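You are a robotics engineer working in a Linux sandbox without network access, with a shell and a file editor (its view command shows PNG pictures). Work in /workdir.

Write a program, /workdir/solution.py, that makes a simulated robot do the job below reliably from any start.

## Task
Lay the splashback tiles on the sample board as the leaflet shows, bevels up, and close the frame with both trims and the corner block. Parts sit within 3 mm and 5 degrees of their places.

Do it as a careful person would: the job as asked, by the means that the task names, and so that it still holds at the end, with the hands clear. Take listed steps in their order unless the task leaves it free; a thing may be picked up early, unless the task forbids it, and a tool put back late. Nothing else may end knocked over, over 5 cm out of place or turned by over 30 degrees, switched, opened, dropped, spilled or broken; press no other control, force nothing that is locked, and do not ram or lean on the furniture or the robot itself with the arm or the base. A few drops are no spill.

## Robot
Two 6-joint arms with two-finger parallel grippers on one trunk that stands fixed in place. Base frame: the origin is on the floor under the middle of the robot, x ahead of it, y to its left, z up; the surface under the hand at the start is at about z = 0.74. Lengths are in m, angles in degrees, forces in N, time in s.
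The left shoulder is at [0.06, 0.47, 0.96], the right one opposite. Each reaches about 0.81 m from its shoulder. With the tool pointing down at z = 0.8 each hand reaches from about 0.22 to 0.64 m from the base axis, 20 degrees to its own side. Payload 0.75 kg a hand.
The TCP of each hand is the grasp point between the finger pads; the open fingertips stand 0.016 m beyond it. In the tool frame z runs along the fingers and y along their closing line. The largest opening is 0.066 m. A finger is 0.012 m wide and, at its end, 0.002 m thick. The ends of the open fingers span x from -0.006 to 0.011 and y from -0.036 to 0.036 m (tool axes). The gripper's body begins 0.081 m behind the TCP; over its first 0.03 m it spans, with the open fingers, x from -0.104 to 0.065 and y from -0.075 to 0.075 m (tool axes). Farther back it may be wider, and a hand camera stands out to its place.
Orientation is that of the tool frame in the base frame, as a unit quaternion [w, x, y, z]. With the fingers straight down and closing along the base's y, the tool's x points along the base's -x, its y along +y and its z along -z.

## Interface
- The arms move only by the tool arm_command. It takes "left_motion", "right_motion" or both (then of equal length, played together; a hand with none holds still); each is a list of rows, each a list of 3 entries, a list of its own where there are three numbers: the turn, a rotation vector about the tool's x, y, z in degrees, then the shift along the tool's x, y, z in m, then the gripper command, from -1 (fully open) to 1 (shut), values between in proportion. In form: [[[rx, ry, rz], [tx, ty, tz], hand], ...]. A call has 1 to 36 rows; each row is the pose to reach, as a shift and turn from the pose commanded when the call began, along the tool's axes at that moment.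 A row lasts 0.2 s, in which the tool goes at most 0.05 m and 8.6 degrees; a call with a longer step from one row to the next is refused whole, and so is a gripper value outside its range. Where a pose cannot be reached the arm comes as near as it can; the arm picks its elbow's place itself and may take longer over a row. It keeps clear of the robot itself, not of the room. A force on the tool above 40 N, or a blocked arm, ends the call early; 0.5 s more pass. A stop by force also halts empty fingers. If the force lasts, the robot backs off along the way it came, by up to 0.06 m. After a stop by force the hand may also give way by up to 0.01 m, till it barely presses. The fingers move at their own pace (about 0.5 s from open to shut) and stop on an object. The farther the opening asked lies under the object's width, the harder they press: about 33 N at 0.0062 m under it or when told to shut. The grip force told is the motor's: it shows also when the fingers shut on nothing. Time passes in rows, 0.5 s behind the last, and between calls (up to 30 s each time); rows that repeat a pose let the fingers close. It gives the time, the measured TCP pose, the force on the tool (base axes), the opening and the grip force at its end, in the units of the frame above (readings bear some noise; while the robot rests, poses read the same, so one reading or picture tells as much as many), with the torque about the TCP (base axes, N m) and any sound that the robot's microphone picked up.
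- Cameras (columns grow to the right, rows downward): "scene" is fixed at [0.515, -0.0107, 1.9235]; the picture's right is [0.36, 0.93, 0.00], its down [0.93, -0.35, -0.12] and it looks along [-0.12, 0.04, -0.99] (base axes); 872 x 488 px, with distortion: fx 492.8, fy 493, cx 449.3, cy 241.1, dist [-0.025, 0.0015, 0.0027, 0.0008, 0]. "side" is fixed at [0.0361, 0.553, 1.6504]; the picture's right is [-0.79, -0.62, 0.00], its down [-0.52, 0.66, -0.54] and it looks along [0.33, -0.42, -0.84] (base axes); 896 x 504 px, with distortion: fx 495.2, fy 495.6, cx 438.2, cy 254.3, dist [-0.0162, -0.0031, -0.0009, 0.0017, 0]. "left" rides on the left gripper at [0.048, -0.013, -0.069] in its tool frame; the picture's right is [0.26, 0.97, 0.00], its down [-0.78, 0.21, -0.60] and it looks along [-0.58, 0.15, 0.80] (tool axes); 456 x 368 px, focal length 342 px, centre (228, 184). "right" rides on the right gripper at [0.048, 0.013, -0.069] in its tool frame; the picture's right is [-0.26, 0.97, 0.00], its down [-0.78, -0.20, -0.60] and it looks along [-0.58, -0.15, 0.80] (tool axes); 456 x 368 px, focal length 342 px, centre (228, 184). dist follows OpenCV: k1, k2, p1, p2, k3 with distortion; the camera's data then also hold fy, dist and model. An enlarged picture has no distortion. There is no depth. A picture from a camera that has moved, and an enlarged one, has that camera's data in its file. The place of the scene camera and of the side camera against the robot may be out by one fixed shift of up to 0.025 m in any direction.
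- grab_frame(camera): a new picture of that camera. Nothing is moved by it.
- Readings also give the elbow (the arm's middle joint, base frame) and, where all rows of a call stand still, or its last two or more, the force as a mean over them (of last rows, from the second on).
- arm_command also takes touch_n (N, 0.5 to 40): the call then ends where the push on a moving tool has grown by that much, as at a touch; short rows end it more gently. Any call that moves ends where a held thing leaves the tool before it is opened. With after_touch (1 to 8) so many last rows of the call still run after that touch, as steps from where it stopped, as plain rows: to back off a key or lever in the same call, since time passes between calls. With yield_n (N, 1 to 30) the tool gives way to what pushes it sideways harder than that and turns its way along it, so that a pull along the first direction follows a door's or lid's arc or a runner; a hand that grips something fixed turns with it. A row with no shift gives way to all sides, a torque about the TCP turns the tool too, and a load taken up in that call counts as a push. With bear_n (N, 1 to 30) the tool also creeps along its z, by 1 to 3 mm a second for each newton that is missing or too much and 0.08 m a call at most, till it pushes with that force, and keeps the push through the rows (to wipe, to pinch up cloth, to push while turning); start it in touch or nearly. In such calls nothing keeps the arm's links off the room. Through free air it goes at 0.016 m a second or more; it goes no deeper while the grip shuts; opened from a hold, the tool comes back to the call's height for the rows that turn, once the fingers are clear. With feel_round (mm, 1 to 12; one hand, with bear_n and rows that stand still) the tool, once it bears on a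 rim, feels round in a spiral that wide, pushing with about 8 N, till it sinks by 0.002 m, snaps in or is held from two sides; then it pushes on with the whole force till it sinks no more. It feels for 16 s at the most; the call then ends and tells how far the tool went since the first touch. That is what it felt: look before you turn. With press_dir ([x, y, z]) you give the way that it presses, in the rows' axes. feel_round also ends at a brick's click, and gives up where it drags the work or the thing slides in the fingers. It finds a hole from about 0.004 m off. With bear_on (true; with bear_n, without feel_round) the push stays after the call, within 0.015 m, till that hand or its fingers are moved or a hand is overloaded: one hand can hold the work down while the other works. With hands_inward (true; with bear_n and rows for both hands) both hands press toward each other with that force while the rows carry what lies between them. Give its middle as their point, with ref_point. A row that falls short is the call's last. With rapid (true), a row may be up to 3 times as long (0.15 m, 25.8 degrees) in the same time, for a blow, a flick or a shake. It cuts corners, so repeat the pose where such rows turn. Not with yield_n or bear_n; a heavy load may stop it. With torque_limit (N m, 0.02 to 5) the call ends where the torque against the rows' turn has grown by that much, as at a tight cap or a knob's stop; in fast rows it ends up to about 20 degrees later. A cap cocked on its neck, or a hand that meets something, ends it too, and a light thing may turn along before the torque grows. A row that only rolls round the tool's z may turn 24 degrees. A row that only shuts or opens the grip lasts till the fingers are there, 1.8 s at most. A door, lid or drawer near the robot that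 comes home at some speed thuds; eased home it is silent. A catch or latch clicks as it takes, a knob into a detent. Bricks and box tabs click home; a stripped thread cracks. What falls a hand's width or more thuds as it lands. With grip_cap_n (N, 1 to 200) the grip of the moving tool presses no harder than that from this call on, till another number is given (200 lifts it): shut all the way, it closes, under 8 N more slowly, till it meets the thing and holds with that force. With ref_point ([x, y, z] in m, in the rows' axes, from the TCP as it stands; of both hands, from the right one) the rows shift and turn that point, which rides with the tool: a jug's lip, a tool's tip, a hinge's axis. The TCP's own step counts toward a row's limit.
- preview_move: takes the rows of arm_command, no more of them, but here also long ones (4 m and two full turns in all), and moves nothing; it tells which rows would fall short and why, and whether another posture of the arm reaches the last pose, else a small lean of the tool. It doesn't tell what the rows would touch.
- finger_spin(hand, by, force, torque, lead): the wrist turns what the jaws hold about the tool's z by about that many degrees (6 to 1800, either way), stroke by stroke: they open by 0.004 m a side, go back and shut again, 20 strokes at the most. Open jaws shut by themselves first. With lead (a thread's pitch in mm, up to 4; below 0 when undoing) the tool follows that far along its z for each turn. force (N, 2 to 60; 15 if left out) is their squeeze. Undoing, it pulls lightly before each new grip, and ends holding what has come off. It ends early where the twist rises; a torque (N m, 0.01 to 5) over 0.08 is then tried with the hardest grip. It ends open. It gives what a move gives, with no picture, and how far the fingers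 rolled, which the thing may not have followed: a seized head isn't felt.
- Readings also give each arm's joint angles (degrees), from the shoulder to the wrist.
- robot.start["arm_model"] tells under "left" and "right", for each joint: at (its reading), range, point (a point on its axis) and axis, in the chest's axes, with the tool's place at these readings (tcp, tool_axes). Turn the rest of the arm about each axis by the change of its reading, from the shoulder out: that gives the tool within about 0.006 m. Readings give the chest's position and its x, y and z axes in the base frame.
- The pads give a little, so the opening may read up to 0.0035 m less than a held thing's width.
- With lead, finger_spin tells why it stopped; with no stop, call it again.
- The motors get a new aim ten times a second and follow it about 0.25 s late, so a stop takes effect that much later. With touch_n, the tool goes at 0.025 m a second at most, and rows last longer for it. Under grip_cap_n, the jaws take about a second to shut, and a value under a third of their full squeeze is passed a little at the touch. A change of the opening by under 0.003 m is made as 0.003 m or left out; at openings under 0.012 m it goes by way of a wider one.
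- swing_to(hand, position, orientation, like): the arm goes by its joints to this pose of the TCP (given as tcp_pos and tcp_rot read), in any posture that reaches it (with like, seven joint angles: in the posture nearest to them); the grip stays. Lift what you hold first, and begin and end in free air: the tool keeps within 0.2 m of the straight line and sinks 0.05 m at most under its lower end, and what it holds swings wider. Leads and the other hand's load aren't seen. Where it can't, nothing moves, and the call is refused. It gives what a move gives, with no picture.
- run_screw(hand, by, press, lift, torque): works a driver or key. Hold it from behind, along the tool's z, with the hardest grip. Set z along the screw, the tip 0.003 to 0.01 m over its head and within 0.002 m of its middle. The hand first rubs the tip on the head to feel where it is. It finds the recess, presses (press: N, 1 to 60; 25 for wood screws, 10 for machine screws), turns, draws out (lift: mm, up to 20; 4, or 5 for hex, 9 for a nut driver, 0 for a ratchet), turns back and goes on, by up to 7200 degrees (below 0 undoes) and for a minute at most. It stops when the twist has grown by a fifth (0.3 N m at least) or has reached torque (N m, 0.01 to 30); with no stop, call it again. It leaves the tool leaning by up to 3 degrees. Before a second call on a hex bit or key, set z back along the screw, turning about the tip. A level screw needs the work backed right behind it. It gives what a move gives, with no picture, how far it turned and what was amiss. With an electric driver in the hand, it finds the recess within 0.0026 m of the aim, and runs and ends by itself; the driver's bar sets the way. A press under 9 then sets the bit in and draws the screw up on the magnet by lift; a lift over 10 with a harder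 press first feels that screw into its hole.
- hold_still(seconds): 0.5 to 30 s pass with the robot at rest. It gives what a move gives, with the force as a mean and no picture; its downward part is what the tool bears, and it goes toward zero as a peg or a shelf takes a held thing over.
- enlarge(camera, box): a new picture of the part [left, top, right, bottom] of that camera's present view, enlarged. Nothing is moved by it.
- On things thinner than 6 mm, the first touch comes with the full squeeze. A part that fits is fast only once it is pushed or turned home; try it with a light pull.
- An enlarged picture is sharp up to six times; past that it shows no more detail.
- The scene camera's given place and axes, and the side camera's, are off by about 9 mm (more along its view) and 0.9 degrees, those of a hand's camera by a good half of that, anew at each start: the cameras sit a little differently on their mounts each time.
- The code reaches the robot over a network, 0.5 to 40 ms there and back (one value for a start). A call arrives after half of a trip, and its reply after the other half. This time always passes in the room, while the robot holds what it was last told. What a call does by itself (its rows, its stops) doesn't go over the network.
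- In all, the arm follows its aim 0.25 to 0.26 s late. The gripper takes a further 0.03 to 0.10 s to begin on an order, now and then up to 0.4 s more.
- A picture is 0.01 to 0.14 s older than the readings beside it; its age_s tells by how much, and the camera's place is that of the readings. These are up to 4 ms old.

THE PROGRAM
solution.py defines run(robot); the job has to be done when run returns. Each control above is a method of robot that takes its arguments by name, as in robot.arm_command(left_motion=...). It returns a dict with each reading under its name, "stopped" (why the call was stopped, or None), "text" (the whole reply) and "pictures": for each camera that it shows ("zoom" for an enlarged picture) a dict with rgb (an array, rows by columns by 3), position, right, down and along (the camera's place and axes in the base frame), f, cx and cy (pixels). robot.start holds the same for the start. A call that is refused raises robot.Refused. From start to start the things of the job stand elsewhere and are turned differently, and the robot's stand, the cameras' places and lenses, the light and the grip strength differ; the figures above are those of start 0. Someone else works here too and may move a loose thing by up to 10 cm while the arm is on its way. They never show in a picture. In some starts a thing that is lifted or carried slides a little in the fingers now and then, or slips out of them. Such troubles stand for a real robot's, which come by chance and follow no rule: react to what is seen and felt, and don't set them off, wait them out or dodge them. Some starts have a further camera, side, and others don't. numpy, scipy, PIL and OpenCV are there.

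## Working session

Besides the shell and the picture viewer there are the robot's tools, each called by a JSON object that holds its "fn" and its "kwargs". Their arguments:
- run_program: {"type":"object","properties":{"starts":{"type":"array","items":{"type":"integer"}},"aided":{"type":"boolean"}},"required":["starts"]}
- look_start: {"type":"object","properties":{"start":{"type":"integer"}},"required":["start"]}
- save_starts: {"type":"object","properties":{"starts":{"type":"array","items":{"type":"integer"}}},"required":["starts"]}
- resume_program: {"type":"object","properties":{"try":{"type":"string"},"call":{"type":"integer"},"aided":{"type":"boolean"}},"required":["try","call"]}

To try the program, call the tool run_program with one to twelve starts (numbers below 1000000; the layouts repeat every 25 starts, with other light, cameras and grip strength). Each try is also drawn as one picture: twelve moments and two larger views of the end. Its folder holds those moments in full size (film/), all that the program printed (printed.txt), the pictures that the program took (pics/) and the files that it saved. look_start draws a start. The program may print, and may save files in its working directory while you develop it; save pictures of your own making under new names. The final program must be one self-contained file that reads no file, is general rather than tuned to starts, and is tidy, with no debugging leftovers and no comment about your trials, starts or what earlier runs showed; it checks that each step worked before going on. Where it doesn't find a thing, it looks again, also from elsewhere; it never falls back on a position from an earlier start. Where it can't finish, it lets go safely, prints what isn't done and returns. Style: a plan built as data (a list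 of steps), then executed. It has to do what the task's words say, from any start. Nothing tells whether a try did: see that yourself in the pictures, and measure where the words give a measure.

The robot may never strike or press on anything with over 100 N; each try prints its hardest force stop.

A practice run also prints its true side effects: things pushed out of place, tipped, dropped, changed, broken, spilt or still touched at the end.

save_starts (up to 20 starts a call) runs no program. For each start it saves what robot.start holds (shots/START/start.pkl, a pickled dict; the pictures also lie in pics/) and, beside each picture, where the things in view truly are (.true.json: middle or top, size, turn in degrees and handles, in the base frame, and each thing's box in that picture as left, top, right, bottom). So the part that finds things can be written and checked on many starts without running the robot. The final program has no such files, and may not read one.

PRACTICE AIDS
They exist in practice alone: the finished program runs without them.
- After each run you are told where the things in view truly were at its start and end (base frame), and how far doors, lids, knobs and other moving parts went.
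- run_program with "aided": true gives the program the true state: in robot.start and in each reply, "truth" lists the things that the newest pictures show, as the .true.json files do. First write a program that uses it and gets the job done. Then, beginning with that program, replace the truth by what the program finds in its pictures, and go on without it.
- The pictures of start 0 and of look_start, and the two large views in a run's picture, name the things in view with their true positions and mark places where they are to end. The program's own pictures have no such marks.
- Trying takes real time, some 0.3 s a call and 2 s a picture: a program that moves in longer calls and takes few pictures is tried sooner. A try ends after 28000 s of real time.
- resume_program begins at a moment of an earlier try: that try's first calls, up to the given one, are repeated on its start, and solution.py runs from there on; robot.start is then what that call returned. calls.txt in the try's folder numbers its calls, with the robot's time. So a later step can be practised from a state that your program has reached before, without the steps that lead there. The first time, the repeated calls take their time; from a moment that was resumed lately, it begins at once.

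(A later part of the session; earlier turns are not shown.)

```bash
cd /workdir && cat src/d1_find.py src/d2_room.py src/e_fingers.py
```

```text
# ---------------------------------------------------------------- finding things on the table

CELL, MAP_Z = 2 * MM, TABLE_Z + 9 * MM


class TableMap:
    """The views laid flat on the table: rows run along x, columns along y."""

    def __init__(self, views, camera, low, high):
        self.low = np.array(low, float)
        xs, ys = (np.arange(a, b, CELL / 2) + CELL / 4 for a, b in zip(low, high))
        xs, ys = xs[:len(xs) // 2 * 2], ys[:len(ys) // 2 * 2]
        grid = np.dstack(np.meshgrid(xs, ys, indexing="ij") + (np.full((len(xs), len(ys)), MAP_Z),))
        rgb, known = np.zeros(grid.shape, np.float32), np.zeros(grid.shape[:2], np.float32)
        for view in sorted(views, key=lambda v: v.f):
            pixels = view.project(camera, grid)
            covered = view.sample(pixels, view.clear.astype(np.float32)) > 0.999
            rgb[covered], known[covered] = view.sample(pixels)[covered], 1
        self.rgb, known = (cv2.resize(a, None, fx=0.5, fy=0.5, interpolation=cv2.INTER_AREA) for a in (rgb, known))
        self.known = known > 0.99
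        self.tint = tint_of(self.rgb)
        warm = self.known & (self.tint.sum(-1) > np.percentile(self.tint.sum(-1)[self.known], 50)) \
            & (self.tint[..., 0] > 0)
        self.tint += np.float32(TINTS["wood"]) - np.median(self.tint[warm], 0)

    def point(self, cell):
        return self.low + (np.array(cell) + 0.5) * CELL

    def cells(self, points):
        return (np.asarray(points)[..., :2] - self.low) / CELL - 0.5

    def likeness(self, tint):
        """1 where the map has this tint, 0 where it is wood or unknown."""
        red, yellow = np.moveaxis(self.tint - np.float32(TINTS["wood"]), -1, 0)
        value = {"neutral": np.minimum(-(red + yellow) / 0.3, (red + 0.42) / 0.1),
                 "green": np.minimum((-red - 0.25) / 0.15, (yellow + 0.45) / 0.1),
                 "blue": np.minimum(-red / 0.3, (-yellow - 0.35) / 0.15),
                 "oak": (red - 0.3 * yellow) / 0.14,
                 "brass": (yellow - 1.5 * np.maximum(red, 0)) / 0.3}[tint]
        return np.clip(value, 0, 1) * self.known

    def search(self, tint, size, yaws, count=1):
        """The best places (score, x, y, yaw) of a rectangle of this tint, set off from around it."""
        likeness = self.likeness(tint).astype(np.float32)
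        half = int(np.hypot(*size[:2]) / 2 / CELL) + 6
        offsets = np.dstack(np.mgrid[-half:half + 1, -half:half + 1]) * CELL
        best, best_yaw = np.full(likeness.shape, -1.0, np.float32), np.zeros(likeness.shape)
        for yaw in yaws:
            out = (np.abs(offsets @ rot_z(yaw)[:2, :2]) - np.array(size[:2]) / 2).max(-1)
            core, ring = out < -1 * MM, (out > 2 * MM) & (out < 8 * MM)
            score = cv2.filter2D(likeness, -1, np.float32(core / core.sum() - ring / ring.sum()),
                                 borderType=cv2.BORDER_REPLICATE)
            best_yaw[score > best] = yaw
            best = np.maximum(best, score)
        places = []
        for _ in range(count):
            cell = np.unravel_index(np.argmax(best), best.shape)
            places.append((float(best[cell]), *self.point(cell), best_yaw[cell]))
            outline = rectangle(0, 0, *np.add(size[:2], size[1] * 0.8))
            self.paint(best, flat(*places[-1][1:3], 0, best_yaw[cell]), outline, -1)
        return places

    def paint(self, image, pose, outline, value):
        corners = apply(pose, np.c_[outline, np.zeros(len(outline))])
        cv2.fillConvexPoly(image, np.int32(np.round(self.cells(corners)[:, ::-1])), value)

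    def blank(self, pose, solid):
        """Paints a solid that is accounted for as bare wood."""
        middle = solid.corners.mean(0)
        self.paint(self.tint, pose, solid.corners + np.sign(solid.corners - middle) * 2 * MM, TINTS["wood"])


# ---------------------------------------------------------------- the room, by the scene camera

WORK_AREA = np.array([(0.17, -0.72), (0.95, 0.68)])
SCENE_FOCUS = 1500
STOCK = {"black tile": 5, "grey tile": 4, "green tile": 1, "half tile": 4,
         "long trim": 1, "short trim": 1, "corner block": 1}
SHEET_WIDTH, SHEET_HEIGHT, SHEET_LEAN, STAND_DEPTH = 0.42, 0.302, 30 * DEG, 0.195
SHEET_UP = np.array([np.sin(SHEET_LEAN), 0, np.cos(SHEET_LEAN)])
LYING = spread(6, 0.01, 0.01, 4)
KNOWN = np.diag(spread(0.01, 0.01, 0.001, 0.001) ** 2)


class Trouble(Exception):
    """Something is not as planned; the room has to be looked at again."""


def near_misses(pose, shape):
    """The pose, and others near it from which a fit may begin."""
    swing = min(25 * DEG, 8 * MM / shape.size[0])
    return [pose @ flat(along * MM, across * MM, 0, turned * swing) for along, across, turned
            in ((0, 0, 0), (0, 0, 1), (0, 0, -1), (0, -4, 0), (0, 4, 0), (-6, 0, 0), (6, 0, 0))]


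def sheet_outline(margin):
    """Points round the leaflet's sheet, in the frame of the middle of its foot."""
    corners = rectangle(SHEET_HEIGHT / 2, 0, SHEET_HEIGHT + 2 * margin, SHEET_WIDTH + 2 * margin)
    points = np.vstack([np.linspace(a, b, 30, False) for a, b in zip(corners, np.roll(corners, -1, 0))])
    return points[:, :1] * SHEET_UP + points[:, 1:] * (0, 1, 0) + 4 * MM * UP


def find_leaflet(table, eye, board):
    """The pose of the leaflet that stands behind the board, by the outline of its paper."""
    paper = cv2.blur(np.float32(table.likeness("neutral")), (3, 3))
    feet = np.array([(x, y, 0) for x in np.arange(15, 130, 3) for y in np.arange(-300, 0, 4)]) * MM
    feet, best = apply(board.pose, feet), (-np.inf, None)
    for yaw in yaw_of(board.pose) + np.arange(-16, 17, 1.5) * DEG:
        rays = feet[:, None] + np.vstack([sheet_outline(-5 * MM), sheet_outline(5 * MM)]) @ rot_z(yaw).T - eye
        cells = np.float32(table.cells(eye + rays * (MAP_Z - eye[2]) / rays[..., 2:])[..., ::-1])
        inner, outer = np.split(cv2.remap(paper, cells, None, cv2.INTER_NEAREST), 2, 1)
        known = np.split(cv2.remap(np.uint8(table.known), cells, None, cv2.INTER_NEAREST), 2, 1)[1]
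        score = ((inner - outer) * known).sum(1)
        best = max(best, (score.max(), flat(*feet[np.argmax(score)], yaw)), key=lambda pair: pair[0])
    return best[1]


def lightness(views, camera, tile):
    """Brightness of a tile's faces against its surroundings; gloss only ever adds, so the darker ones count."""
    x, y = np.array(tile.shape.size[:2]) / 2 - BEVEL[0] / 2
    line, z = np.linspace(-0.8, 0.8, 12), TILE_HEIGHT - BEVEL[1] / 2
    faces = [[(t * x, s * y, z) for t in line] for s in (-1, 1)] + [[(s * x, t * y, z) for t in line] for s in (-1, 1)]
    faces.append([(t * x * 0.8, t * y * 0.8, TILE_HEIGHT) for t in line])
    view = max(views, key=lambda v: v.shows(v.project(camera, apply(tile.pose, faces))).sum())
    pixels = view.project(camera, apply(tile.pose, faces))
    shades = sorted(np.median(face[shown]) for face, shown in zip(view.sample(pixels).mean(-1), view.shows(pixels))
                    if shown.any())
    around = view.rgb[::4, ::4].reshape(-1, 3)
    wood = around[np.abs(tint_of(around) - TINTS["wood"]).max(1) < 0.15]
    return shades[len(shades) // 4] / np.median(wood.mean(1))


class Room:
    """The board, the leaflet and the parts, as far as they have been seen."""

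    def __init__(self, robot):
        self.robot, self.whole = robot, View(robot.start["pictures"]["scene"])
        self.camera = self.whole.given
        self.board = self.leaflet = self.front = None
        self.parts, self.stale = [], True

    @property
    def things(self):
        return [self.board] + self.parts

    def mask(self, view, camera):
        foot = np.array([(x, y, 0) for x in (0, STAND_DEPTH) for y in (-SHEET_WIDTH / 2, SHEET_WIDTH / 2)])
        points = apply(self.leaflet, np.vstack([sheet_outline(4 * MM), foot]))
        ahead = points[(points - camera[:3, 3]) @ camera[:3, 2] > 0.03]
        if len(ahead) > 2:
            view.hide(camera, ahead)

    def photograph(self, low, high, focus=SCENE_FOCUS):
        """Enlarged views from the scene camera that together show this part of the table."""
        size = np.array(self.whole.clear.shape[::-1])
        box = size * max(self.whole.f / focus, 1 / 6)
        grid = [(x, y, TABLE_Z) for x in np.linspace(low[0], high[0], 30) for y in np.linspace(low[1], high[1], 50)]
        pixels = self.whole.project(self.camera, np.array(grid))
        pixels = np.clip(pixels[((pixels > -10) & (pixels < size + 10)).all(1)], 0, size)
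        first, last = pixels.min(0), pixels.max(0) - box
        counts = np.ceil(np.maximum(last - first, 0) / (0.9 * box)).astype(int) + 1
        lines = [np.linspace(a, b, n) if n > 1 else [(a + b) / 2] for a, b, n in zip(first, last, counts)]
        views = []
        for corner in np.clip(list(itertools.product(*lines)), 0, size - box):
            if (np.abs(pixels - corner - box / 2) < 0.45 * box).all(1).any():
                reply = self.robot.enlarge(camera="scene", box=[int(v) for v in (*corner, *(corner + box))])
                views.append(View(reply["pictures"]["zoom"]))
        return views

    def find_board(self, views):
        table = TableMap(views, self.camera, *WORK_AREA)
        size = np.array([DEPTH, SPAN]) + TRIM_WIDTH
        _, x, y, yaw = table.search("blue", size, np.arange(-10, 11, 2) * DEG)[0]
        board = Thing("board", flat(x, y, TABLE_Z, yaw) @ flat(*size / 2, 0))
        found = fit(views, self.camera, np.diag(spread(10, 20, 1, 1) ** 2), [board], {board: LYING}, (10, 6, 3, 2, 2))
        if not found.confirms(board):
            raise Trouble("the board is not seen")
        self.board, self.camera = board, found.camera
        self.leaflet = find_leaflet(TableMap(views, self.camera, WORK_AREA[0], WORK_AREA[1] + (0.2, 0)),
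                                    self.camera[:3, 3], board)

    def support(self, point):
        """The height of the table, or of the slab, under a point."""
        on_slab = self.board.shape.solids[0].depth(np.r_[apply(inverse(self.board.pose), point)[:2], SLAB / 2]) > 0
        return TABLE_Z + SLAB * on_slab

    def rests(self, part):
        """Whether the part lies flat on the table or the slab."""
        return np.abs(apply(part.pose, part.shape.corners)[:, 2] - self.support(part.place)).max() < 2.5 * MM

    @property
    def ceiling(self):
        """The height above which the hand and its load may travel."""
        return TABLE_Z + SLAB + TRIM_HEIGHT + 14 * MM

    def headroom(self, points):
        """How far the points stay from the leaflet."""
        local = apply(inverse(self.leaflet), points)
        return np.max([-local @ rot_y(SHEET_LEAN)[:, 0], np.abs(local[:, 1]) - SHEET_WIDTH / 2,
                       local[:, 2] - SHEET_HEIGHT * SHEET_UP[2]], 0).min() - 6 * MM

    def clearance(self, points, level, skip=None):
        """How far the points stay from all that rises above this level."""
        gap = self.headroom(points) if points[:, 2].min() > level else -np.inf
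        points = points[points[:, 2] < level + 50 * MM]
        middle = points.mean(0)
        radius = np.linalg.norm(points - middle, axis=1).max() + 15 * MM
        for thing in self.things:
            origin = (middle - thing.place) @ thing.pose[:3, :3]
            for solid in thing.shape.solids if thing is not skip else ():
                if thing.place[2] + solid.top > level + 2 * MM \
                        and np.linalg.norm(origin - solid.middle) < radius + solid.radius:
                    gap = min(gap, -solid.depth((points - thing.place) @ thing.pose[:3, :3]).max())
        return gap

    def examine(self, views, camera, kind, start):
        """The part of this kind that lies about here, if the pictures bear it out."""
        views = [v for v in views if v.shows(v.project(camera, apply(start, SHAPES[kind].corners))).any()]
        others = [t for t in self.things if np.linalg.norm(t.place - start[:3, 3]) < 0.25 or t is self.board]
        results = []
        for pose in near_misses(start, SHAPES[kind]) if views else ():
            part = Thing(kind, pose)
            found = fit(views, camera, KNOWN, others + [part], {part: LYING}, (6, 3, 2))
            if found.confirms(part):
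                results.append((found.share(part), part))
            if found.share(part) > 0.9 or found.share(part) < 0.25 and not results:
                break
        if not results:
            return None
        part = max(results, key=lambda pair: pair[0])[1]
        if kind == "grey tile" and lightness(views, camera, part) < 0.87:
            part.kind = "black tile"
        return part

    def missing(self, *kinds):
        return sum(STOCK[kind] for kind in kinds) - sum(part.kind in kinds for part in self.parts)

    def search(self, views, camera):
        """Adds the parts that are missing and can be seen."""
        table = TableMap(views, camera, *WORK_AREA)
        for solid in self.board.shape.solids[1:3]:
            table.blank(self.board.pose, solid)
        for kinds in (("grey tile", "black tile"), ("green tile",), ("half tile",),
                      ("long trim",), ("short trim",), ("corner block",)):
            if not self.missing(*kinds):
                continue
            for part in self.parts:
                table.blank(part.pose, part.shape.solids[0])
            shape = SHAPES[kinds[0]]
            yaws = np.arange(0, shape.period, min(10 * DEG, 8 * MM / shape.size[0]))
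            for score, x, y, yaw in table.search(shape.solids[0].tint, shape.size, yaws, self.missing(*kinds) + 8):
                if score > 0.3 and self.missing(*kinds):
                    start = flat(x, y, self.support(np.array([x, y, 0])), yaw)
                    self.parts += filter(None, [self.examine(views, camera, kinds[0], start)])

    def refine(self, part, covers):
        """Improves a held trim's place from a close view; covers are clouds of points that hide it."""
        corners = apply(part.pose, part.shape.corners)
        views = self.photograph(corners.min(0) - 0.015, corners.max(0) + 0.015, 1.4 * SCENE_FOCUS)
        for view, cover in itertools.product(views, covers):
            view.hide(self.camera, cover)
        twin = Thing(part.kind, part.pose)
        others = [thing for thing in self.things if thing is not part]
        for shift in (0, -6, 6, -12, 12):
            twin.pose = part.pose @ flat(shift * MM, 0, 0)
            found = fit(views, self.camera, KNOWN, others + [twin], {twin: spread(4, 0.3, 0.1, 1)}, (8, 4, 2, 2))
            if found.confirms(twin) and found.matched[twin][1] >= 6:
                part.pose = twin.pose
                return

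    def recheck(self, views):
        """Brings the parts that these views show up to date; drops those that are gone."""
        def shown(part):
            corners = apply(part.pose, part.shape.corners)
            return np.any([view.shows(view.project(self.camera, corners)) for view in views], 0).mean() > 0.7

        parts = list(filter(shown, self.parts))
        found = fit(views, self.camera, KNOWN, self.things, dict.fromkeys(parts, LYING), (5, 3, 2))
        for part in sorted(parts, key=found.share):
            if found.share(part) < 0.9:
                self.parts.remove(part)
                self.parts += filter(None, [self.examine(views, self.camera, part.kind, part.pose)])

    def survey(self, points=None):
        """Looks at the table round these points, or at all of it, and seeks what is missing."""
        views = self.photograph(*WORK_AREA if points is None else (points.min(0), points.max(0)))
        first, count = self.board is None, len(self.parts)
        if first:
            self.find_board(views)
        for view in views:
            self.mask(view, self.camera)
        self.recheck(views)
        if self.missing(*STOCK):
            self.search(views, self.camera)
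        self.stale = points is not None and (self.stale or len(self.parts) < count)
        if first:
            self.camera = fit(views, self.camera, np.diag(spread(1, 10, 0.7, 0.01) ** 2), self.things,
                              dict.fromkeys(self.things, LYING), (4, 2, 2)).camera
            self.front = min(apply(t.pose, t.shape.corners)[:, 0].min() for t in self.things)
        return views


# ---------------------------------------------------------------- the fingers in their camera

TIP = np.array([3.3, 0, 15.7]) * MM
# Outline of a finger as its camera sees it, as (x, y beyond its pad, z) in the tool frame.
FINGER_OUTLINE = np.array([(16.3, 19.7, -25), (8.2, 1.7, 15.7), (8.2, 0, 15.7),
                           (-1.7, 0, 15.7), (-16.3, 4.1, -25)]) * MM
FINGER_BLADE = np.vstack([FINGER_OUTLINE, np.array([(15, 3, -25), (-16, 19, -25), (-24, 7, -48), (20, 30, -48)]) * MM])


def finger(points, sign, width):
    return (points + (0, width / 2, 0)) * (1, sign, 1)


def outline_stations(width):
    """Points along both fingers' outlines, their directions, and the side that faces outward."""
    points, along, signs = [], [], []
    for sign in (-1, 1):
        corners = finger(FINGER_OUTLINE, sign, width)
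        for k, count in ((0, 14), (2, 10), (3, 14)):
            shares = np.linspace(0.12, 0.88, count)[:, None]
            points.append(corners[k] + shares * (corners[k + 1] - corners[k]))
            along.append(np.tile(unit(corners[k + 1] - corners[k]), (count, 1)))
            signs.append(np.full(count, sign))
    return np.concatenate(points), np.concatenate(along), np.concatenate(signs)


def outline_profile(view, mount, width, steps):
    """Brightness across the fingers' outlines, from inside to outside."""
    points, along, signs = outline_stations(width)
    pixels = view.project(mount, points)
    tangent = unit(view.project(mount, points + along * MM) - pixels)
    normal = np.c_[-tangent[:, 1], tangent[:, 0]] * signs[:, None]
    track = pixels[:, None] + normal[:, None] * steps[None, :, None]
    brightness = sum(view.sample(track + t * tangent[:, None]) for t in (-1, 0, 1)).mean(-1) / 3
    return points, pixels, normal, brightness, view.shows(track).all(1)


def fit_mount(shots, nominal):
    """The camera's pose in the tool frame, from (view, opening) pairs, and the share that fits."""
    def contrast(mount):
        profiles = [outline_profile(view, mount, width, np.array([-5.0, 5.0])) for view, width in shots]
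        return sum(np.clip(np.log((b[shown, 1] + 10) / (b[shown, 0] + 10)), -1, 1).sum()
                   for _, _, _, b, shown in profiles)

    offsets = itertools.product(np.arange(-12, 13, 2) * MM, np.arange(-12, 13, 2) * MM, (-8 * MM, 0, 8 * MM))
    mount = max((shifted(nominal, nominal[:3, :3] @ offset) for offset in offsets), key=contrast)
    information = np.diag(spread(5, 5, 0.5, 0.5) ** -2.0)
    for reach in (12, 8, 4, 3, 3):
        steps = np.arange(-reach - 1, reach + 1.1, 0.25)
        matrix, pull, fits = information.copy(), -information @ difference(mount, nominal), []
        for view, width in shots:
            points, pixels, normal, brightness, shown = outline_profile(view, mount, width, steps)
            rise = cv2.GaussianBlur(brightness[:, 8:] - brightness[:, :-8], (7, 1), 1.5)
            dark = brightness[:, :1] + 15
            found = steps[4:-4][np.argmax(rise / (brightness[:, :-8] + 60), 1)]
            clear = shown & (rise.max(1) > 0.4 * dark[:, 0])
            jacobian = np.array([((view.project(nudged(mount, step), points) - pixels) * normal).sum(1) / 1e-5
                                 for step in np.eye(6) * 1e-5]).T
            weight = clear / (1 + (found / (reach / 2)) ** 2) ** 2
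            matrix += jacobian.T @ (jacobian * weight[:, None])
            pull += jacobian.T @ (weight * found)
            fits.append(clear & (np.abs(found) < 1.2))
        mount = nudged(mount, np.linalg.solve(matrix, pull))
    return mount, np.mean(fits)


def hide_fingers(view, mount, width):
    margins = np.array(list(itertools.product((-1, 1), repeat=3))) * 0.7 * MM
    for sign in (-1, 1):
        view.hide(mount, (finger(FINGER_BLADE, sign, width)[:, None] + margins).reshape(-1, 3))
```

```bash
cd /workdir && cat src/f_kin.py src/g_arm.py x_dev.py
```

```text
# ---------------------------------------------------------------- arm kinematics

UPPER_ARM, FOREARM, WRIST_TO_TCP = 0.30585, 0.3, 0.19973
TOOL_IN_WRIST = np.array([[0, 0, 1.0], [0, 1, 0], [-1, 0, 0]])
SHOULDERS = {"left": np.array([0.06, 0.47, 0.96]), "right": np.array([0.06, -0.47, 0.96])}


def chain(side, q):
    """Elbow, wrist and tool pose. Joints: azimuth, shoulder, elbow, roll, pitch, roll; zero is straight ahead."""
    rotation = rot_z(q[0]) @ rot_y(q[1])
    elbow = SHOULDERS[side] + rotation[:, 0] * UPPER_ARM
    rotation = rotation @ rot_y(q[2])
    wrist = elbow + rotation[:, 0] * FOREARM
    rotation = rotation @ rot_x(q[3]) @ rot_y(q[4]) @ rot_x(q[5])
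    return elbow, wrist, frame(rotation @ TOOL_IN_WRIST, wrist + rotation[:, 0] * WRIST_TO_TCP)


def forward(side, q):
    return chain(side, q)[2]


def joints_for(side, pose):
    """Elbow-up joint angles; beyond reach the elbow comes out as zero."""
    wrist = pose[:3, 3] - WRIST_TO_TCP * pose[:3, 2] - SHOULDERS[side]
    bend = np.arccos(np.clip((wrist @ wrist - UPPER_ARM ** 2 - FOREARM ** 2) / (2 * UPPER_ARM * FOREARM), -1, 1))
    lift = -np.arctan2(wrist[2], np.hypot(*wrist[:2])) \
        - np.arctan2(FOREARM * np.sin(bend), UPPER_ARM + FOREARM * np.cos(bend))
    azimuth = np.arctan2(wrist[1], wrist[0])
    m = (rot_z(azimuth) @ rot_y(lift + bend)).T @ pose[:3, :3] @ TOOL_IN_WRIST.T
    return np.array([azimuth, lift, bend, np.arctan2(m[1, 0], -m[2, 0]),
                     np.arccos(np.clip(m[0, 0], -1, 1)), np.arctan2(m[0, 1], m[0, 2])])


def camera_mount(side):
    """Where the hand's camera is said to sit in the tool frame."""
    s = 1 if side == "right" else -1
    axes = np.array([(-0.2568 * s, 0.9665, 0), (-0.7751, -0.2061 * s, -0.5973), (-0.5773, -0.1533 * s, 0.802)])
    return frame(Rotation.from_matrix(axes.T).as_matrix(), (47.8 * MM, 12.7 * MM * s, -69.65 * MM))


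def rates(function, values):
    """How the pose that the function gives changes with each of the values."""
    pose = function(values)
    return np.array([difference(function(values + step), pose) / 1e-6 for step in np.eye(len(values)) * 1e-6]).T


def friction_band(q):
    """Reading minus command of each joint: the middle of its range of rest, and half its width."""
    upper, fore = np.cos(q[1]), np.cos(q[1] + q[2])
    hand = fore * np.cos(q[4]) - np.sin(q[1] + q[2]) * np.sin(q[4]) * np.cos(q[3])
    elbow = 4.1 * fore + 0.9 * hand
    shoulder = 6.95 * upper + elbow
    return (np.array([0, 0.137 * shoulder, 0.1 * elbow, 0, 0.4 * hand, 0]) * DEG,
            np.array([0.13, 0.1 * shoulder, 0.35, 0.14, 0.25, 0.2]) * DEG)


# ---------------------------------------------------------------- one arm

OPEN = 66 * MM
JOINT_ZERO = np.array([0, 78.77, 11.23, 0, 0, 0]) * DEG
JOINT_LOW = np.array([-125, -105, 23, -120, 15, -170]) * DEG
JOINT_HIGH = np.array([125, -9.4, 155, 120, 122, 170]) * DEG
JOINT_LEVER = np.array([0.6, 0.55, 0.35, 0.2, 0.2, 0.1])
JOINT_STIFFNESS = np.array([70, 270, 260, 38, 38, 20])
JOINT_SIGN = {"left": np.array([-1, 1, 1, -1, 1, -1]), "right": np.ones(6)}
# What may part the true tool from the read one: joint zeros, the base, the fingers, and a local rest.
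LOCAL_SPREAD = spread(0.7, 0.5, 0.15, 0.15)
ERROR_SPREAD = np.r_[np.array([1.5, 0.8, 0.8, 2.2, 2.2, 2.2]) * DEG, np.array([25, 25, 4]) * MM,
                     0.3 * DEG, 0.3 * DEG, spread(1, 1.5, 0.3, 0.3), LOCAL_SPREAD]


def between(start, end, share):
    return nudged(start, difference(end, start) * share)


class Arm:
    """Keeps track of an arm's command, friction and errors; poses are true ones, in the room."""

    def __init__(self, robot, side):
        self.robot, self.side = robot, side
        self.mount = camera_mount(side)
        self.errors, self.doubt = np.zeros(len(ERROR_SPREAD)), np.diag(ERROR_SPREAD ** 2)
        self.edges = np.zeros((2, 6))
        self.sense = np.zeros(6)
        self.opening = OPEN
        self.busy, self.calibrated = True, False
        self.load = self.grip = None
        self.read(robot.start)
        self.aim = self.q - friction_band(self.q)[0]
        self.looked_at = self.q

    def read(self, reply):
        side = self.side
        q = np.radians(reply[f"{side}_joint angles"])[[0, 1, 3, 4, 5, 6]] * JOINT_SIGN[side] - JOINT_ZERO
        miss = reply[f"{side}_tcp_pos"] - forward(side, q)[:3, 3]
        self.q = q + np.linalg.pinv(rates(lambda v: forward(side, v), q)[:3]) @ miss
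        self.width, self.stopped = reply[f"{side}_gripper_width"], reply.get("stopped")
        self.reply = reply

    def tool_at(self, q, errors=None):
        e = self.errors if errors is None else errors
        base = frame(turn([e[9], e[10], 0]), SHOULDERS[self.side] + e[6:9])
        tool = shifted(forward(self.side, q + e[:6]), -SHOULDERS[self.side]) @ nudged(np.eye(4), e[11:17])
        return nudged(base @ tool, e[17:])

    def joints_at(self, pose):
        e = self.errors
        base = frame(turn([e[9], e[10], 0]), SHOULDERS[self.side] + e[6:9])
        tool = inverse(base) @ nudged(pose, -e[17:]) @ inverse(nudged(np.eye(4), e[11:17]))
        return joints_for(self.side, shifted(tool, SHOULDERS[self.side])) - e[:6]

    @property
    def tool(self):
        return self.tool_at(self.q)

    def expected_camera(self, view):
        """The pose of the hand's camera for this view, its covariance, and its rates over the errors."""
        q = self.q + np.linalg.pinv(rates(lambda v: forward(self.side, v), self.q), 0.02) @ difference(
            view.given @ inverse(camera_mount(self.side)), forward(self.side, self.q))
        kept = np.r_[np.ones(17), np.full(6, np.exp(-np.linalg.norm(q - self.looked_at) / (40 * DEG)))]
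        self.errors, self.looked_at = self.errors * kept, q
        self.doubt = self.doubt * np.outer(kept, kept) + np.diag((1 - kept ** 2) * ERROR_SPREAD ** 2)
        change = rates(lambda e: self.tool_at(q, e) @ self.mount, self.errors)
        covariance = change @ self.doubt @ change.T + np.diag(spread(0.15, 0.15, 0.04, 0.04) ** 2)
        return self.tool_at(q) @ self.mount, covariance, change

    def learn(self, expected, found):
        """Takes in where a fit, begun from expected_camera, has found the camera."""
        camera, covariance, change = expected
        gain = self.doubt @ change.T @ np.linalg.inv(covariance)
        self.errors = self.errors + gain @ difference(found.camera, camera)
        self.doubt = self.doubt - gain @ (covariance - found.covariance) @ gain.T

    def lag(self, q, sense):
        middle, half = friction_band(q)
        return middle - sense * half + np.where(sense > 0, self.edges[0], self.edges[1]) * np.abs(sense)

    def send(self, aims, opening=None):
        """Plays joint commands as rows, splitting any that is too long."""
        self.opening = self.opening if opening is None else opening
        grip = float(np.clip(1 - 2 * self.opening / OPEN, -1, 1))
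        steps = []
        for last, aim in zip([self.aim] + list(aims), aims):
            step = difference(forward(self.side, aim), forward(self.side, last))
            count = int(max(np.linalg.norm(step[:3]) / 0.045, np.linalg.norm(step[3:]) / (7.8 * DEG))) + 1
            steps += [last + (aim - last) * (k + 1) / count for k in range(count)]
        for first in range(0, len(steps), 36):
            origin = inverse(forward(self.side, self.aim))
            moves = [origin @ forward(self.side, aim) for aim in steps[first:first + 36]]
            rows = [[np.degrees(turn_vector(m[:3, :3])).tolist(), m[:3, 3].tolist(), grip] for m in moves]
            self.read(self.robot.arm_command(**{f"{self.side}_motion": rows}))
            self.aim = steps[first:first + 36][-1]
            if self.stopped:
                self.aim, self.sense = self.q - friction_band(self.q)[0], np.zeros(6)
                raise Trouble(f"the {self.side} arm was stopped: {self.stopped}")

    def set_fingers(self, opening):
        self.send([self.aim] * 2, opening)

    def follow(self, path, opening=None, free=True):
        """Runs along a path of joint angles, with each command set beyond its joint's friction."""
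        path, start = np.clip(path, JOINT_LOW - DEG, JOINT_HIGH + 0.6 * DEG), self.q
        idle = np.abs(path - start).max(0) * JOINT_LEVER < 0.25 * MM
        aims, anchor = [], start
        for q in path:
            moved = np.abs(q - anchor) > 0.02 * DEG
            self.sense = np.where(moved, np.sign(q - anchor), self.sense) * ~idle
            anchor = np.where(moved, q, anchor)
            aims.append(q - self.lag(q, self.sense))
        self.send(aims, opening)
        if free:
            moved = (self.q - start) * self.sense > 0.3 * DEG
            surprise = np.clip(self.q - path[-1], -0.6 * DEG, 0.6 * DEG) * moved * 0.3
            self.edges += surprise * np.array([self.sense > 0, self.sense < 0])

    def line(self, start, end, speed):
        """Joint angles along a straight line, easing into its end."""
        step = difference(end, start)
        length = max(np.linalg.norm(step[:3]), np.linalg.norm(step[3:]) * 0.15)
        shares = 1 - (1 - np.linspace(0, 1, int(length / (speed * 0.2)) + 3)[1:]) ** 1.5
        return [self.joints_at(between(start, end, share)) for share in shares]

    def loaded(self, q, force):
        """Where the soft joints have to be sent for the fingertips to exert this force at q."""
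        return q + force @ rates(lambda v: forward(self.side, v) @ frame(None, TIP), q)[:3] / JOINT_STIFFNESS

    def glide(self, pose, speed=0.06, **options):
        self.follow(self.line(self.tool, pose, speed), **options)

    def settle(self, pose, near_enough, tries=4):
        """Adds to the commands what the joints still lack, until the tool is near enough."""
        goal = self.joints_at(pose)
        for _ in range(tries):
            if near_enough(self.tool):
                break
            lack = goal - self.q
            lack *= np.abs(lack) * JOINT_LEVER > 0.3 * MM
            sense = np.where(lack != 0, np.sign(lack), self.sense)
            aim = np.where(sense == self.sense, self.aim + lack, goal - self.lag(goal, sense))
            self.sense = sense
            self.send([aim])

    def swing(self, q):
        """Goes by the robot's own planning, after which the commanded pose is known exactly."""
        pose = forward(self.side, q)
        x, y, z, w = Rotation.from_matrix(pose[:3, :3]).as_quat()
        self.read(self.robot.swing_to(hand=self.side, position=pose[:3, 3].tolist(), orientation=[w, x, y, z]))
        self.aim, self.sense = q, np.zeros(6)


# ======== development logging (not part of the final program)
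import pickle, time, traceback, builtins
_MAXCALLS, _MAXTROUBLES = 1100, 4
_T = open("trace.txt", "w"); _D = [0]; _PICS = []; _S = {"clock": 0.0, "truth": [], "n": 0}
np.set_printoptions(precision=1, suppress=True, linewidth=200)
def _log(*a):
    _T.write("%6.1f %4d " % (_S["clock"], _S["n"]) + "  " * _D[0] + " ".join(str(x) for x in a) + "\n"); _T.flush()
def print(*a):
    builtins.print("[%.0f s, call %d]" % (_S["clock"], _S["n"]), *a); _log("PRINT", *a); _S["troubles"] = _S.get("troubles", 0) + 1
class _Robot:
    def __init__(s, r): s.r = r; s.start = r.start; s.Refused = r.Refused; _S["truth"] = r.start.get("truth", [])
    def __getattr__(s, name):
        def call(**k):
            _S["n"] += 1
            if _S["n"] > _MAXCALLS or _S.get("troubles", 0) > _MAXTROUBLES: raise KeyError("dev abort")
            r = getattr(s.r, name)(**k)
            _S["clock"] = r.get("clock", _S["clock"])
            if r.get("truth"): _S["truth"] = r["truth"]
            if name in ("arm_command", "swing_to"):
                odd = [l for l in r["text"].split("\n") if ":" not in l[:22] or l.startswith(("sound", "stopped", "note"))]
                odd = [l for l in odd if l.strip() and not l.startswith(("left_", "right_", "chest", "clock", "left joints allow", "right joints allow"))]
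                if odd: _log("TEXT", odd)
            return r
        return call
def _board(pose):
    b = inverse(_J.room.board.pose) @ pose
    return "b(%.1f %.1f %.1f | %.1f %.1f %.1f)" % (*(b[:3, 3] / MM), *(Rotation.from_matrix(b[:3, :3]).as_euler("xyz") / DEG))
def _slotmiss(part):
    best = min(((_J.misfit(part, _J.place(s)), s) for s in SLOTS if s.kind == part.kind), key=lambda p: np.abs(p[0]).max())
    return "slot%s max %.1f" % (best[0].mean(0) / MM, np.abs(best[0]).max() / MM) if np.abs(best[0]).max() < 0.12 else ""
def _wrap(cls, name, before=None, after=None):
    old = getattr(cls, name)
    def new(self, *a, **k):
        if before: _log(name.upper(), before(self, *a, **k))
        _D[0] += 1
        try: r = old(self, *a, **k)
        except Trouble as t:
            _log("!! trouble in", name, t); raise
        finally: _D[0] -= 1
        if after: _log(name + ":", after(self, r, *a, **k))
        return r
    setattr(cls, name, new)
def _tilt(p): return "tilt %.0f" % np.degrees(np.arccos(min(1, -p[2, 2])))
def _miss(arm, pose): return "miss %s rot %s F %s" % ((apply(arm.tool, TIP) - apply(pose, TIP)) / MM, difference(arm.tool, pose)[3:] / DEG, np.array(arm.reply[arm.side + "_contact_force"]))
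def _overlay(view, camera, things):
    im = np.ascontiguousarray(view.rgb[..., ::-1]).astype(np.uint8); raw = cv2.imencode(".jpg", im, [1, 93])[1]
    return raw, view.clear.copy() if view.clear.size < 2e5 else None
_FITS = []
_fit = fit
def fit(views, camera, covariance, things, doubts, *a, **k):
    before = [(t.kind, t.pose.copy()) for t in things]
    f = _fit(views, camera, covariance, things, doubts, *a, **k)
    _FITS.append((views, camera, covariance, before, [(t.kind, t.pose.copy()) for t in things], f, things)); del _FITS[:-12]
    return f
def _keep(tag, entry):
    views, camera, covariance, before, after, f, things = entry
    for v in views[:12]:
        _PICS.append(dict(extra=_S.get("extra"), tag=tag, n=_S["n"], jpg=cv2.imencode(".jpg", v.rgb[..., ::-1].astype(np.uint8), [1, 95])[1], clear=cv2.imencode(".png", v.clear)[1], f=v.f, centre=v.centre, given=v.given,
                          camera0=camera, covariance=covariance, camera=f.camera, before=before, after=after))
_look = Hands.look
def look(self, arm, part=None, guesses=(), rough=False):
    _FITS.clear(); tool = arm.tool; ok = "raised"; _S["extra"] = (arm.mount, arm.width, arm.side)
    try:
        ok = _look(self, arm, part, guesses, rough); return ok
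    finally:
        if _FITS:
            e = max(_FITS, key=lambda e: e[5].matched[e[6][-1]].sum()); f, things = e[5], e[6]
            _keep("look %s %s" % (arm.side, ok), e if ok is True else _FITS[0])
            d = difference(arm.tool, tool)
            _log("look#%d" % (len(_PICS) - 1), ok, "fits", len(_FITS), "share %.2f of %d" % (f.share(*things), sum(v.sum() for v in f.stations.values())), "tool moved", (apply(arm.tool, TIP) - apply(tool, TIP)) / MM, d[3:] / DEG,
                 *([part.kind, f.matched[things[-1]], f.stations[things[-1]], "vs guess", difference(part.pose, guesses[0][0]) / np.r_[[MM] * 3, [DEG] * 3], _board(part.pose), _slotmiss(part)] if part else []),
                 "refuted", [t.kind for t in things if f.refutes(t)] or "")
Hands.look = look
_wrap(Job, "do", lambda s, step: (step.action, [str(x) for x in step.slots][:1]))
_wrap(Job, "let_go", lambda s: "")
_wrap(Hands, "carry", lambda s, p: "%s %s %s cost %.1f %s off %.0f spots %d" % (p.arm.side, p.part.kind, p.part.place / MM, p.cost, _tilt(p.grip), apply(p.grip, TIP)[0] / MM, len(p.spots)))
_wrap(Hands, "take", lambda s, a, p, g: "", lambda s, r, a, p, g: "width %.1f %s" % (a.width / MM, _miss(a, p.pose @ g)))
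_wrap(Hands, "put", lambda s, a, sp: "")
_wrap(Hands, "push", lambda s, t, st, ah, ex: "%s %s shift %s %s cost %.1f expect %s" % (st.arm.side, t.kind, st.shift / MM, _tilt(st.start), st.cost, _slotmiss(Thing(t.kind, ex))))
_wrap(Hands, "bear_on", lambda s, st: "%s at %s shift %s %s" % (st.arm.side, st.start[:3, 3] / MM, st.shift / MM, _tilt(st.start)), lambda s, r, st: "height %.1f" % (r / MM))
_wrap(Hands, "calibrate", lambda s, a: a.side, lambda s, r, a: "errors %s %s" % (a.errors[:6] / DEG, a.errors[6:9] / MM))
_wrap(Hands, "park", None)
_wrap(Arm, "glide", None, lambda s, r, pose, *a, **k: _miss(s, pose))
_settle = Arm.settle
def settle(self, pose, near, tries=4):
    n = _S["n"]; _settle(self, pose, near, tries); _log("settle x%d" % (_S["n"] - n), near(self.tool), _miss(self, pose))
Arm.settle = settle
_wrap(Arm, "set_fingers", None, lambda s, r, o: "asked %.1f width %.1f force %s" % (o / MM, s.width / MM, s.reply[s.side + "_gripper_force"]))
def _laid(s):
    out = []
    for k, slot in enumerate(SLOTS):
        for p in s.parts:
            m = _J.misfit(p, _J.place(slot)) / MM
            if p.kind == slot.kind and np.abs(m.mean(0)).max() < 20:
                out.append("%d:%.1f,%.1f" % (k, *m.mean(0)[:2]) + ("/%.1f" % (wrap(yaw_of(p.pose) - yaw_of(_J.place(slot)), p.shape.period) / DEG)))
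    return " ".join(out)
def _surveyed(s, r, *a):
    _FITS and _PICS.extend(dict(tag="survey", n=_S["n"], jpg=cv2.imencode(".jpg", v.rgb[..., ::-1].astype(np.uint8), [1, 95])[1], clear=cv2.imencode(".png", v.clear)[1], f=v.f, centre=v.centre, given=v.given,
                 camera0=s.camera, camera=s.camera, before=None, after=[(t.kind, t.pose.copy()) for t in s.things]) for v in r)
    pickle.dump((s.camera, s.leaflet, s.front, [(t.kind, t.pose) for t in s.things], [(a.mount, a.errors, a.doubt, a.edges, a.calibrated) for a in _J.hands.arms]), open("state%04d.pkl" % _S["n"], "wb"))
    return "pics to #%d; %d parts, missing %s; laid: %s" % (len(_PICS) - 1, len(s.parts), [k for k in STOCK if s.missing(k)], _laid(s))
_wrap(Room, "survey", None, _surveyed)
_refine = Room.refine
def refine(self, part, covers):
    old = part.pose; _FITS.clear(); _refine(self, part, covers)
    if _FITS: _keep("refine", _FITS[-1])
    _log("refine#%d" % (len(_PICS) - 1), "fits", len(_FITS), difference(part.pose, old) / np.r_[[MM] * 3, [DEG] * 3], _slotmiss(part))
Room.refine = refine
_Job = Job
def Job(robot):
    global _J
    _J = _Job(robot); return _J
_run = run
def run(robot):
    t0 = time.process_time()
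    try: _run(_Robot(robot))
    except Exception:
        builtins.print(traceback.format_exc()[-700:] if 'dev abort' not in traceback.format_exc() else 'dev abort')
    finally:
        pickle.dump(_PICS, open("pics.pkl", "wb")); builtins.print("cpu %.0f s" % (time.process_time() - t0))
```

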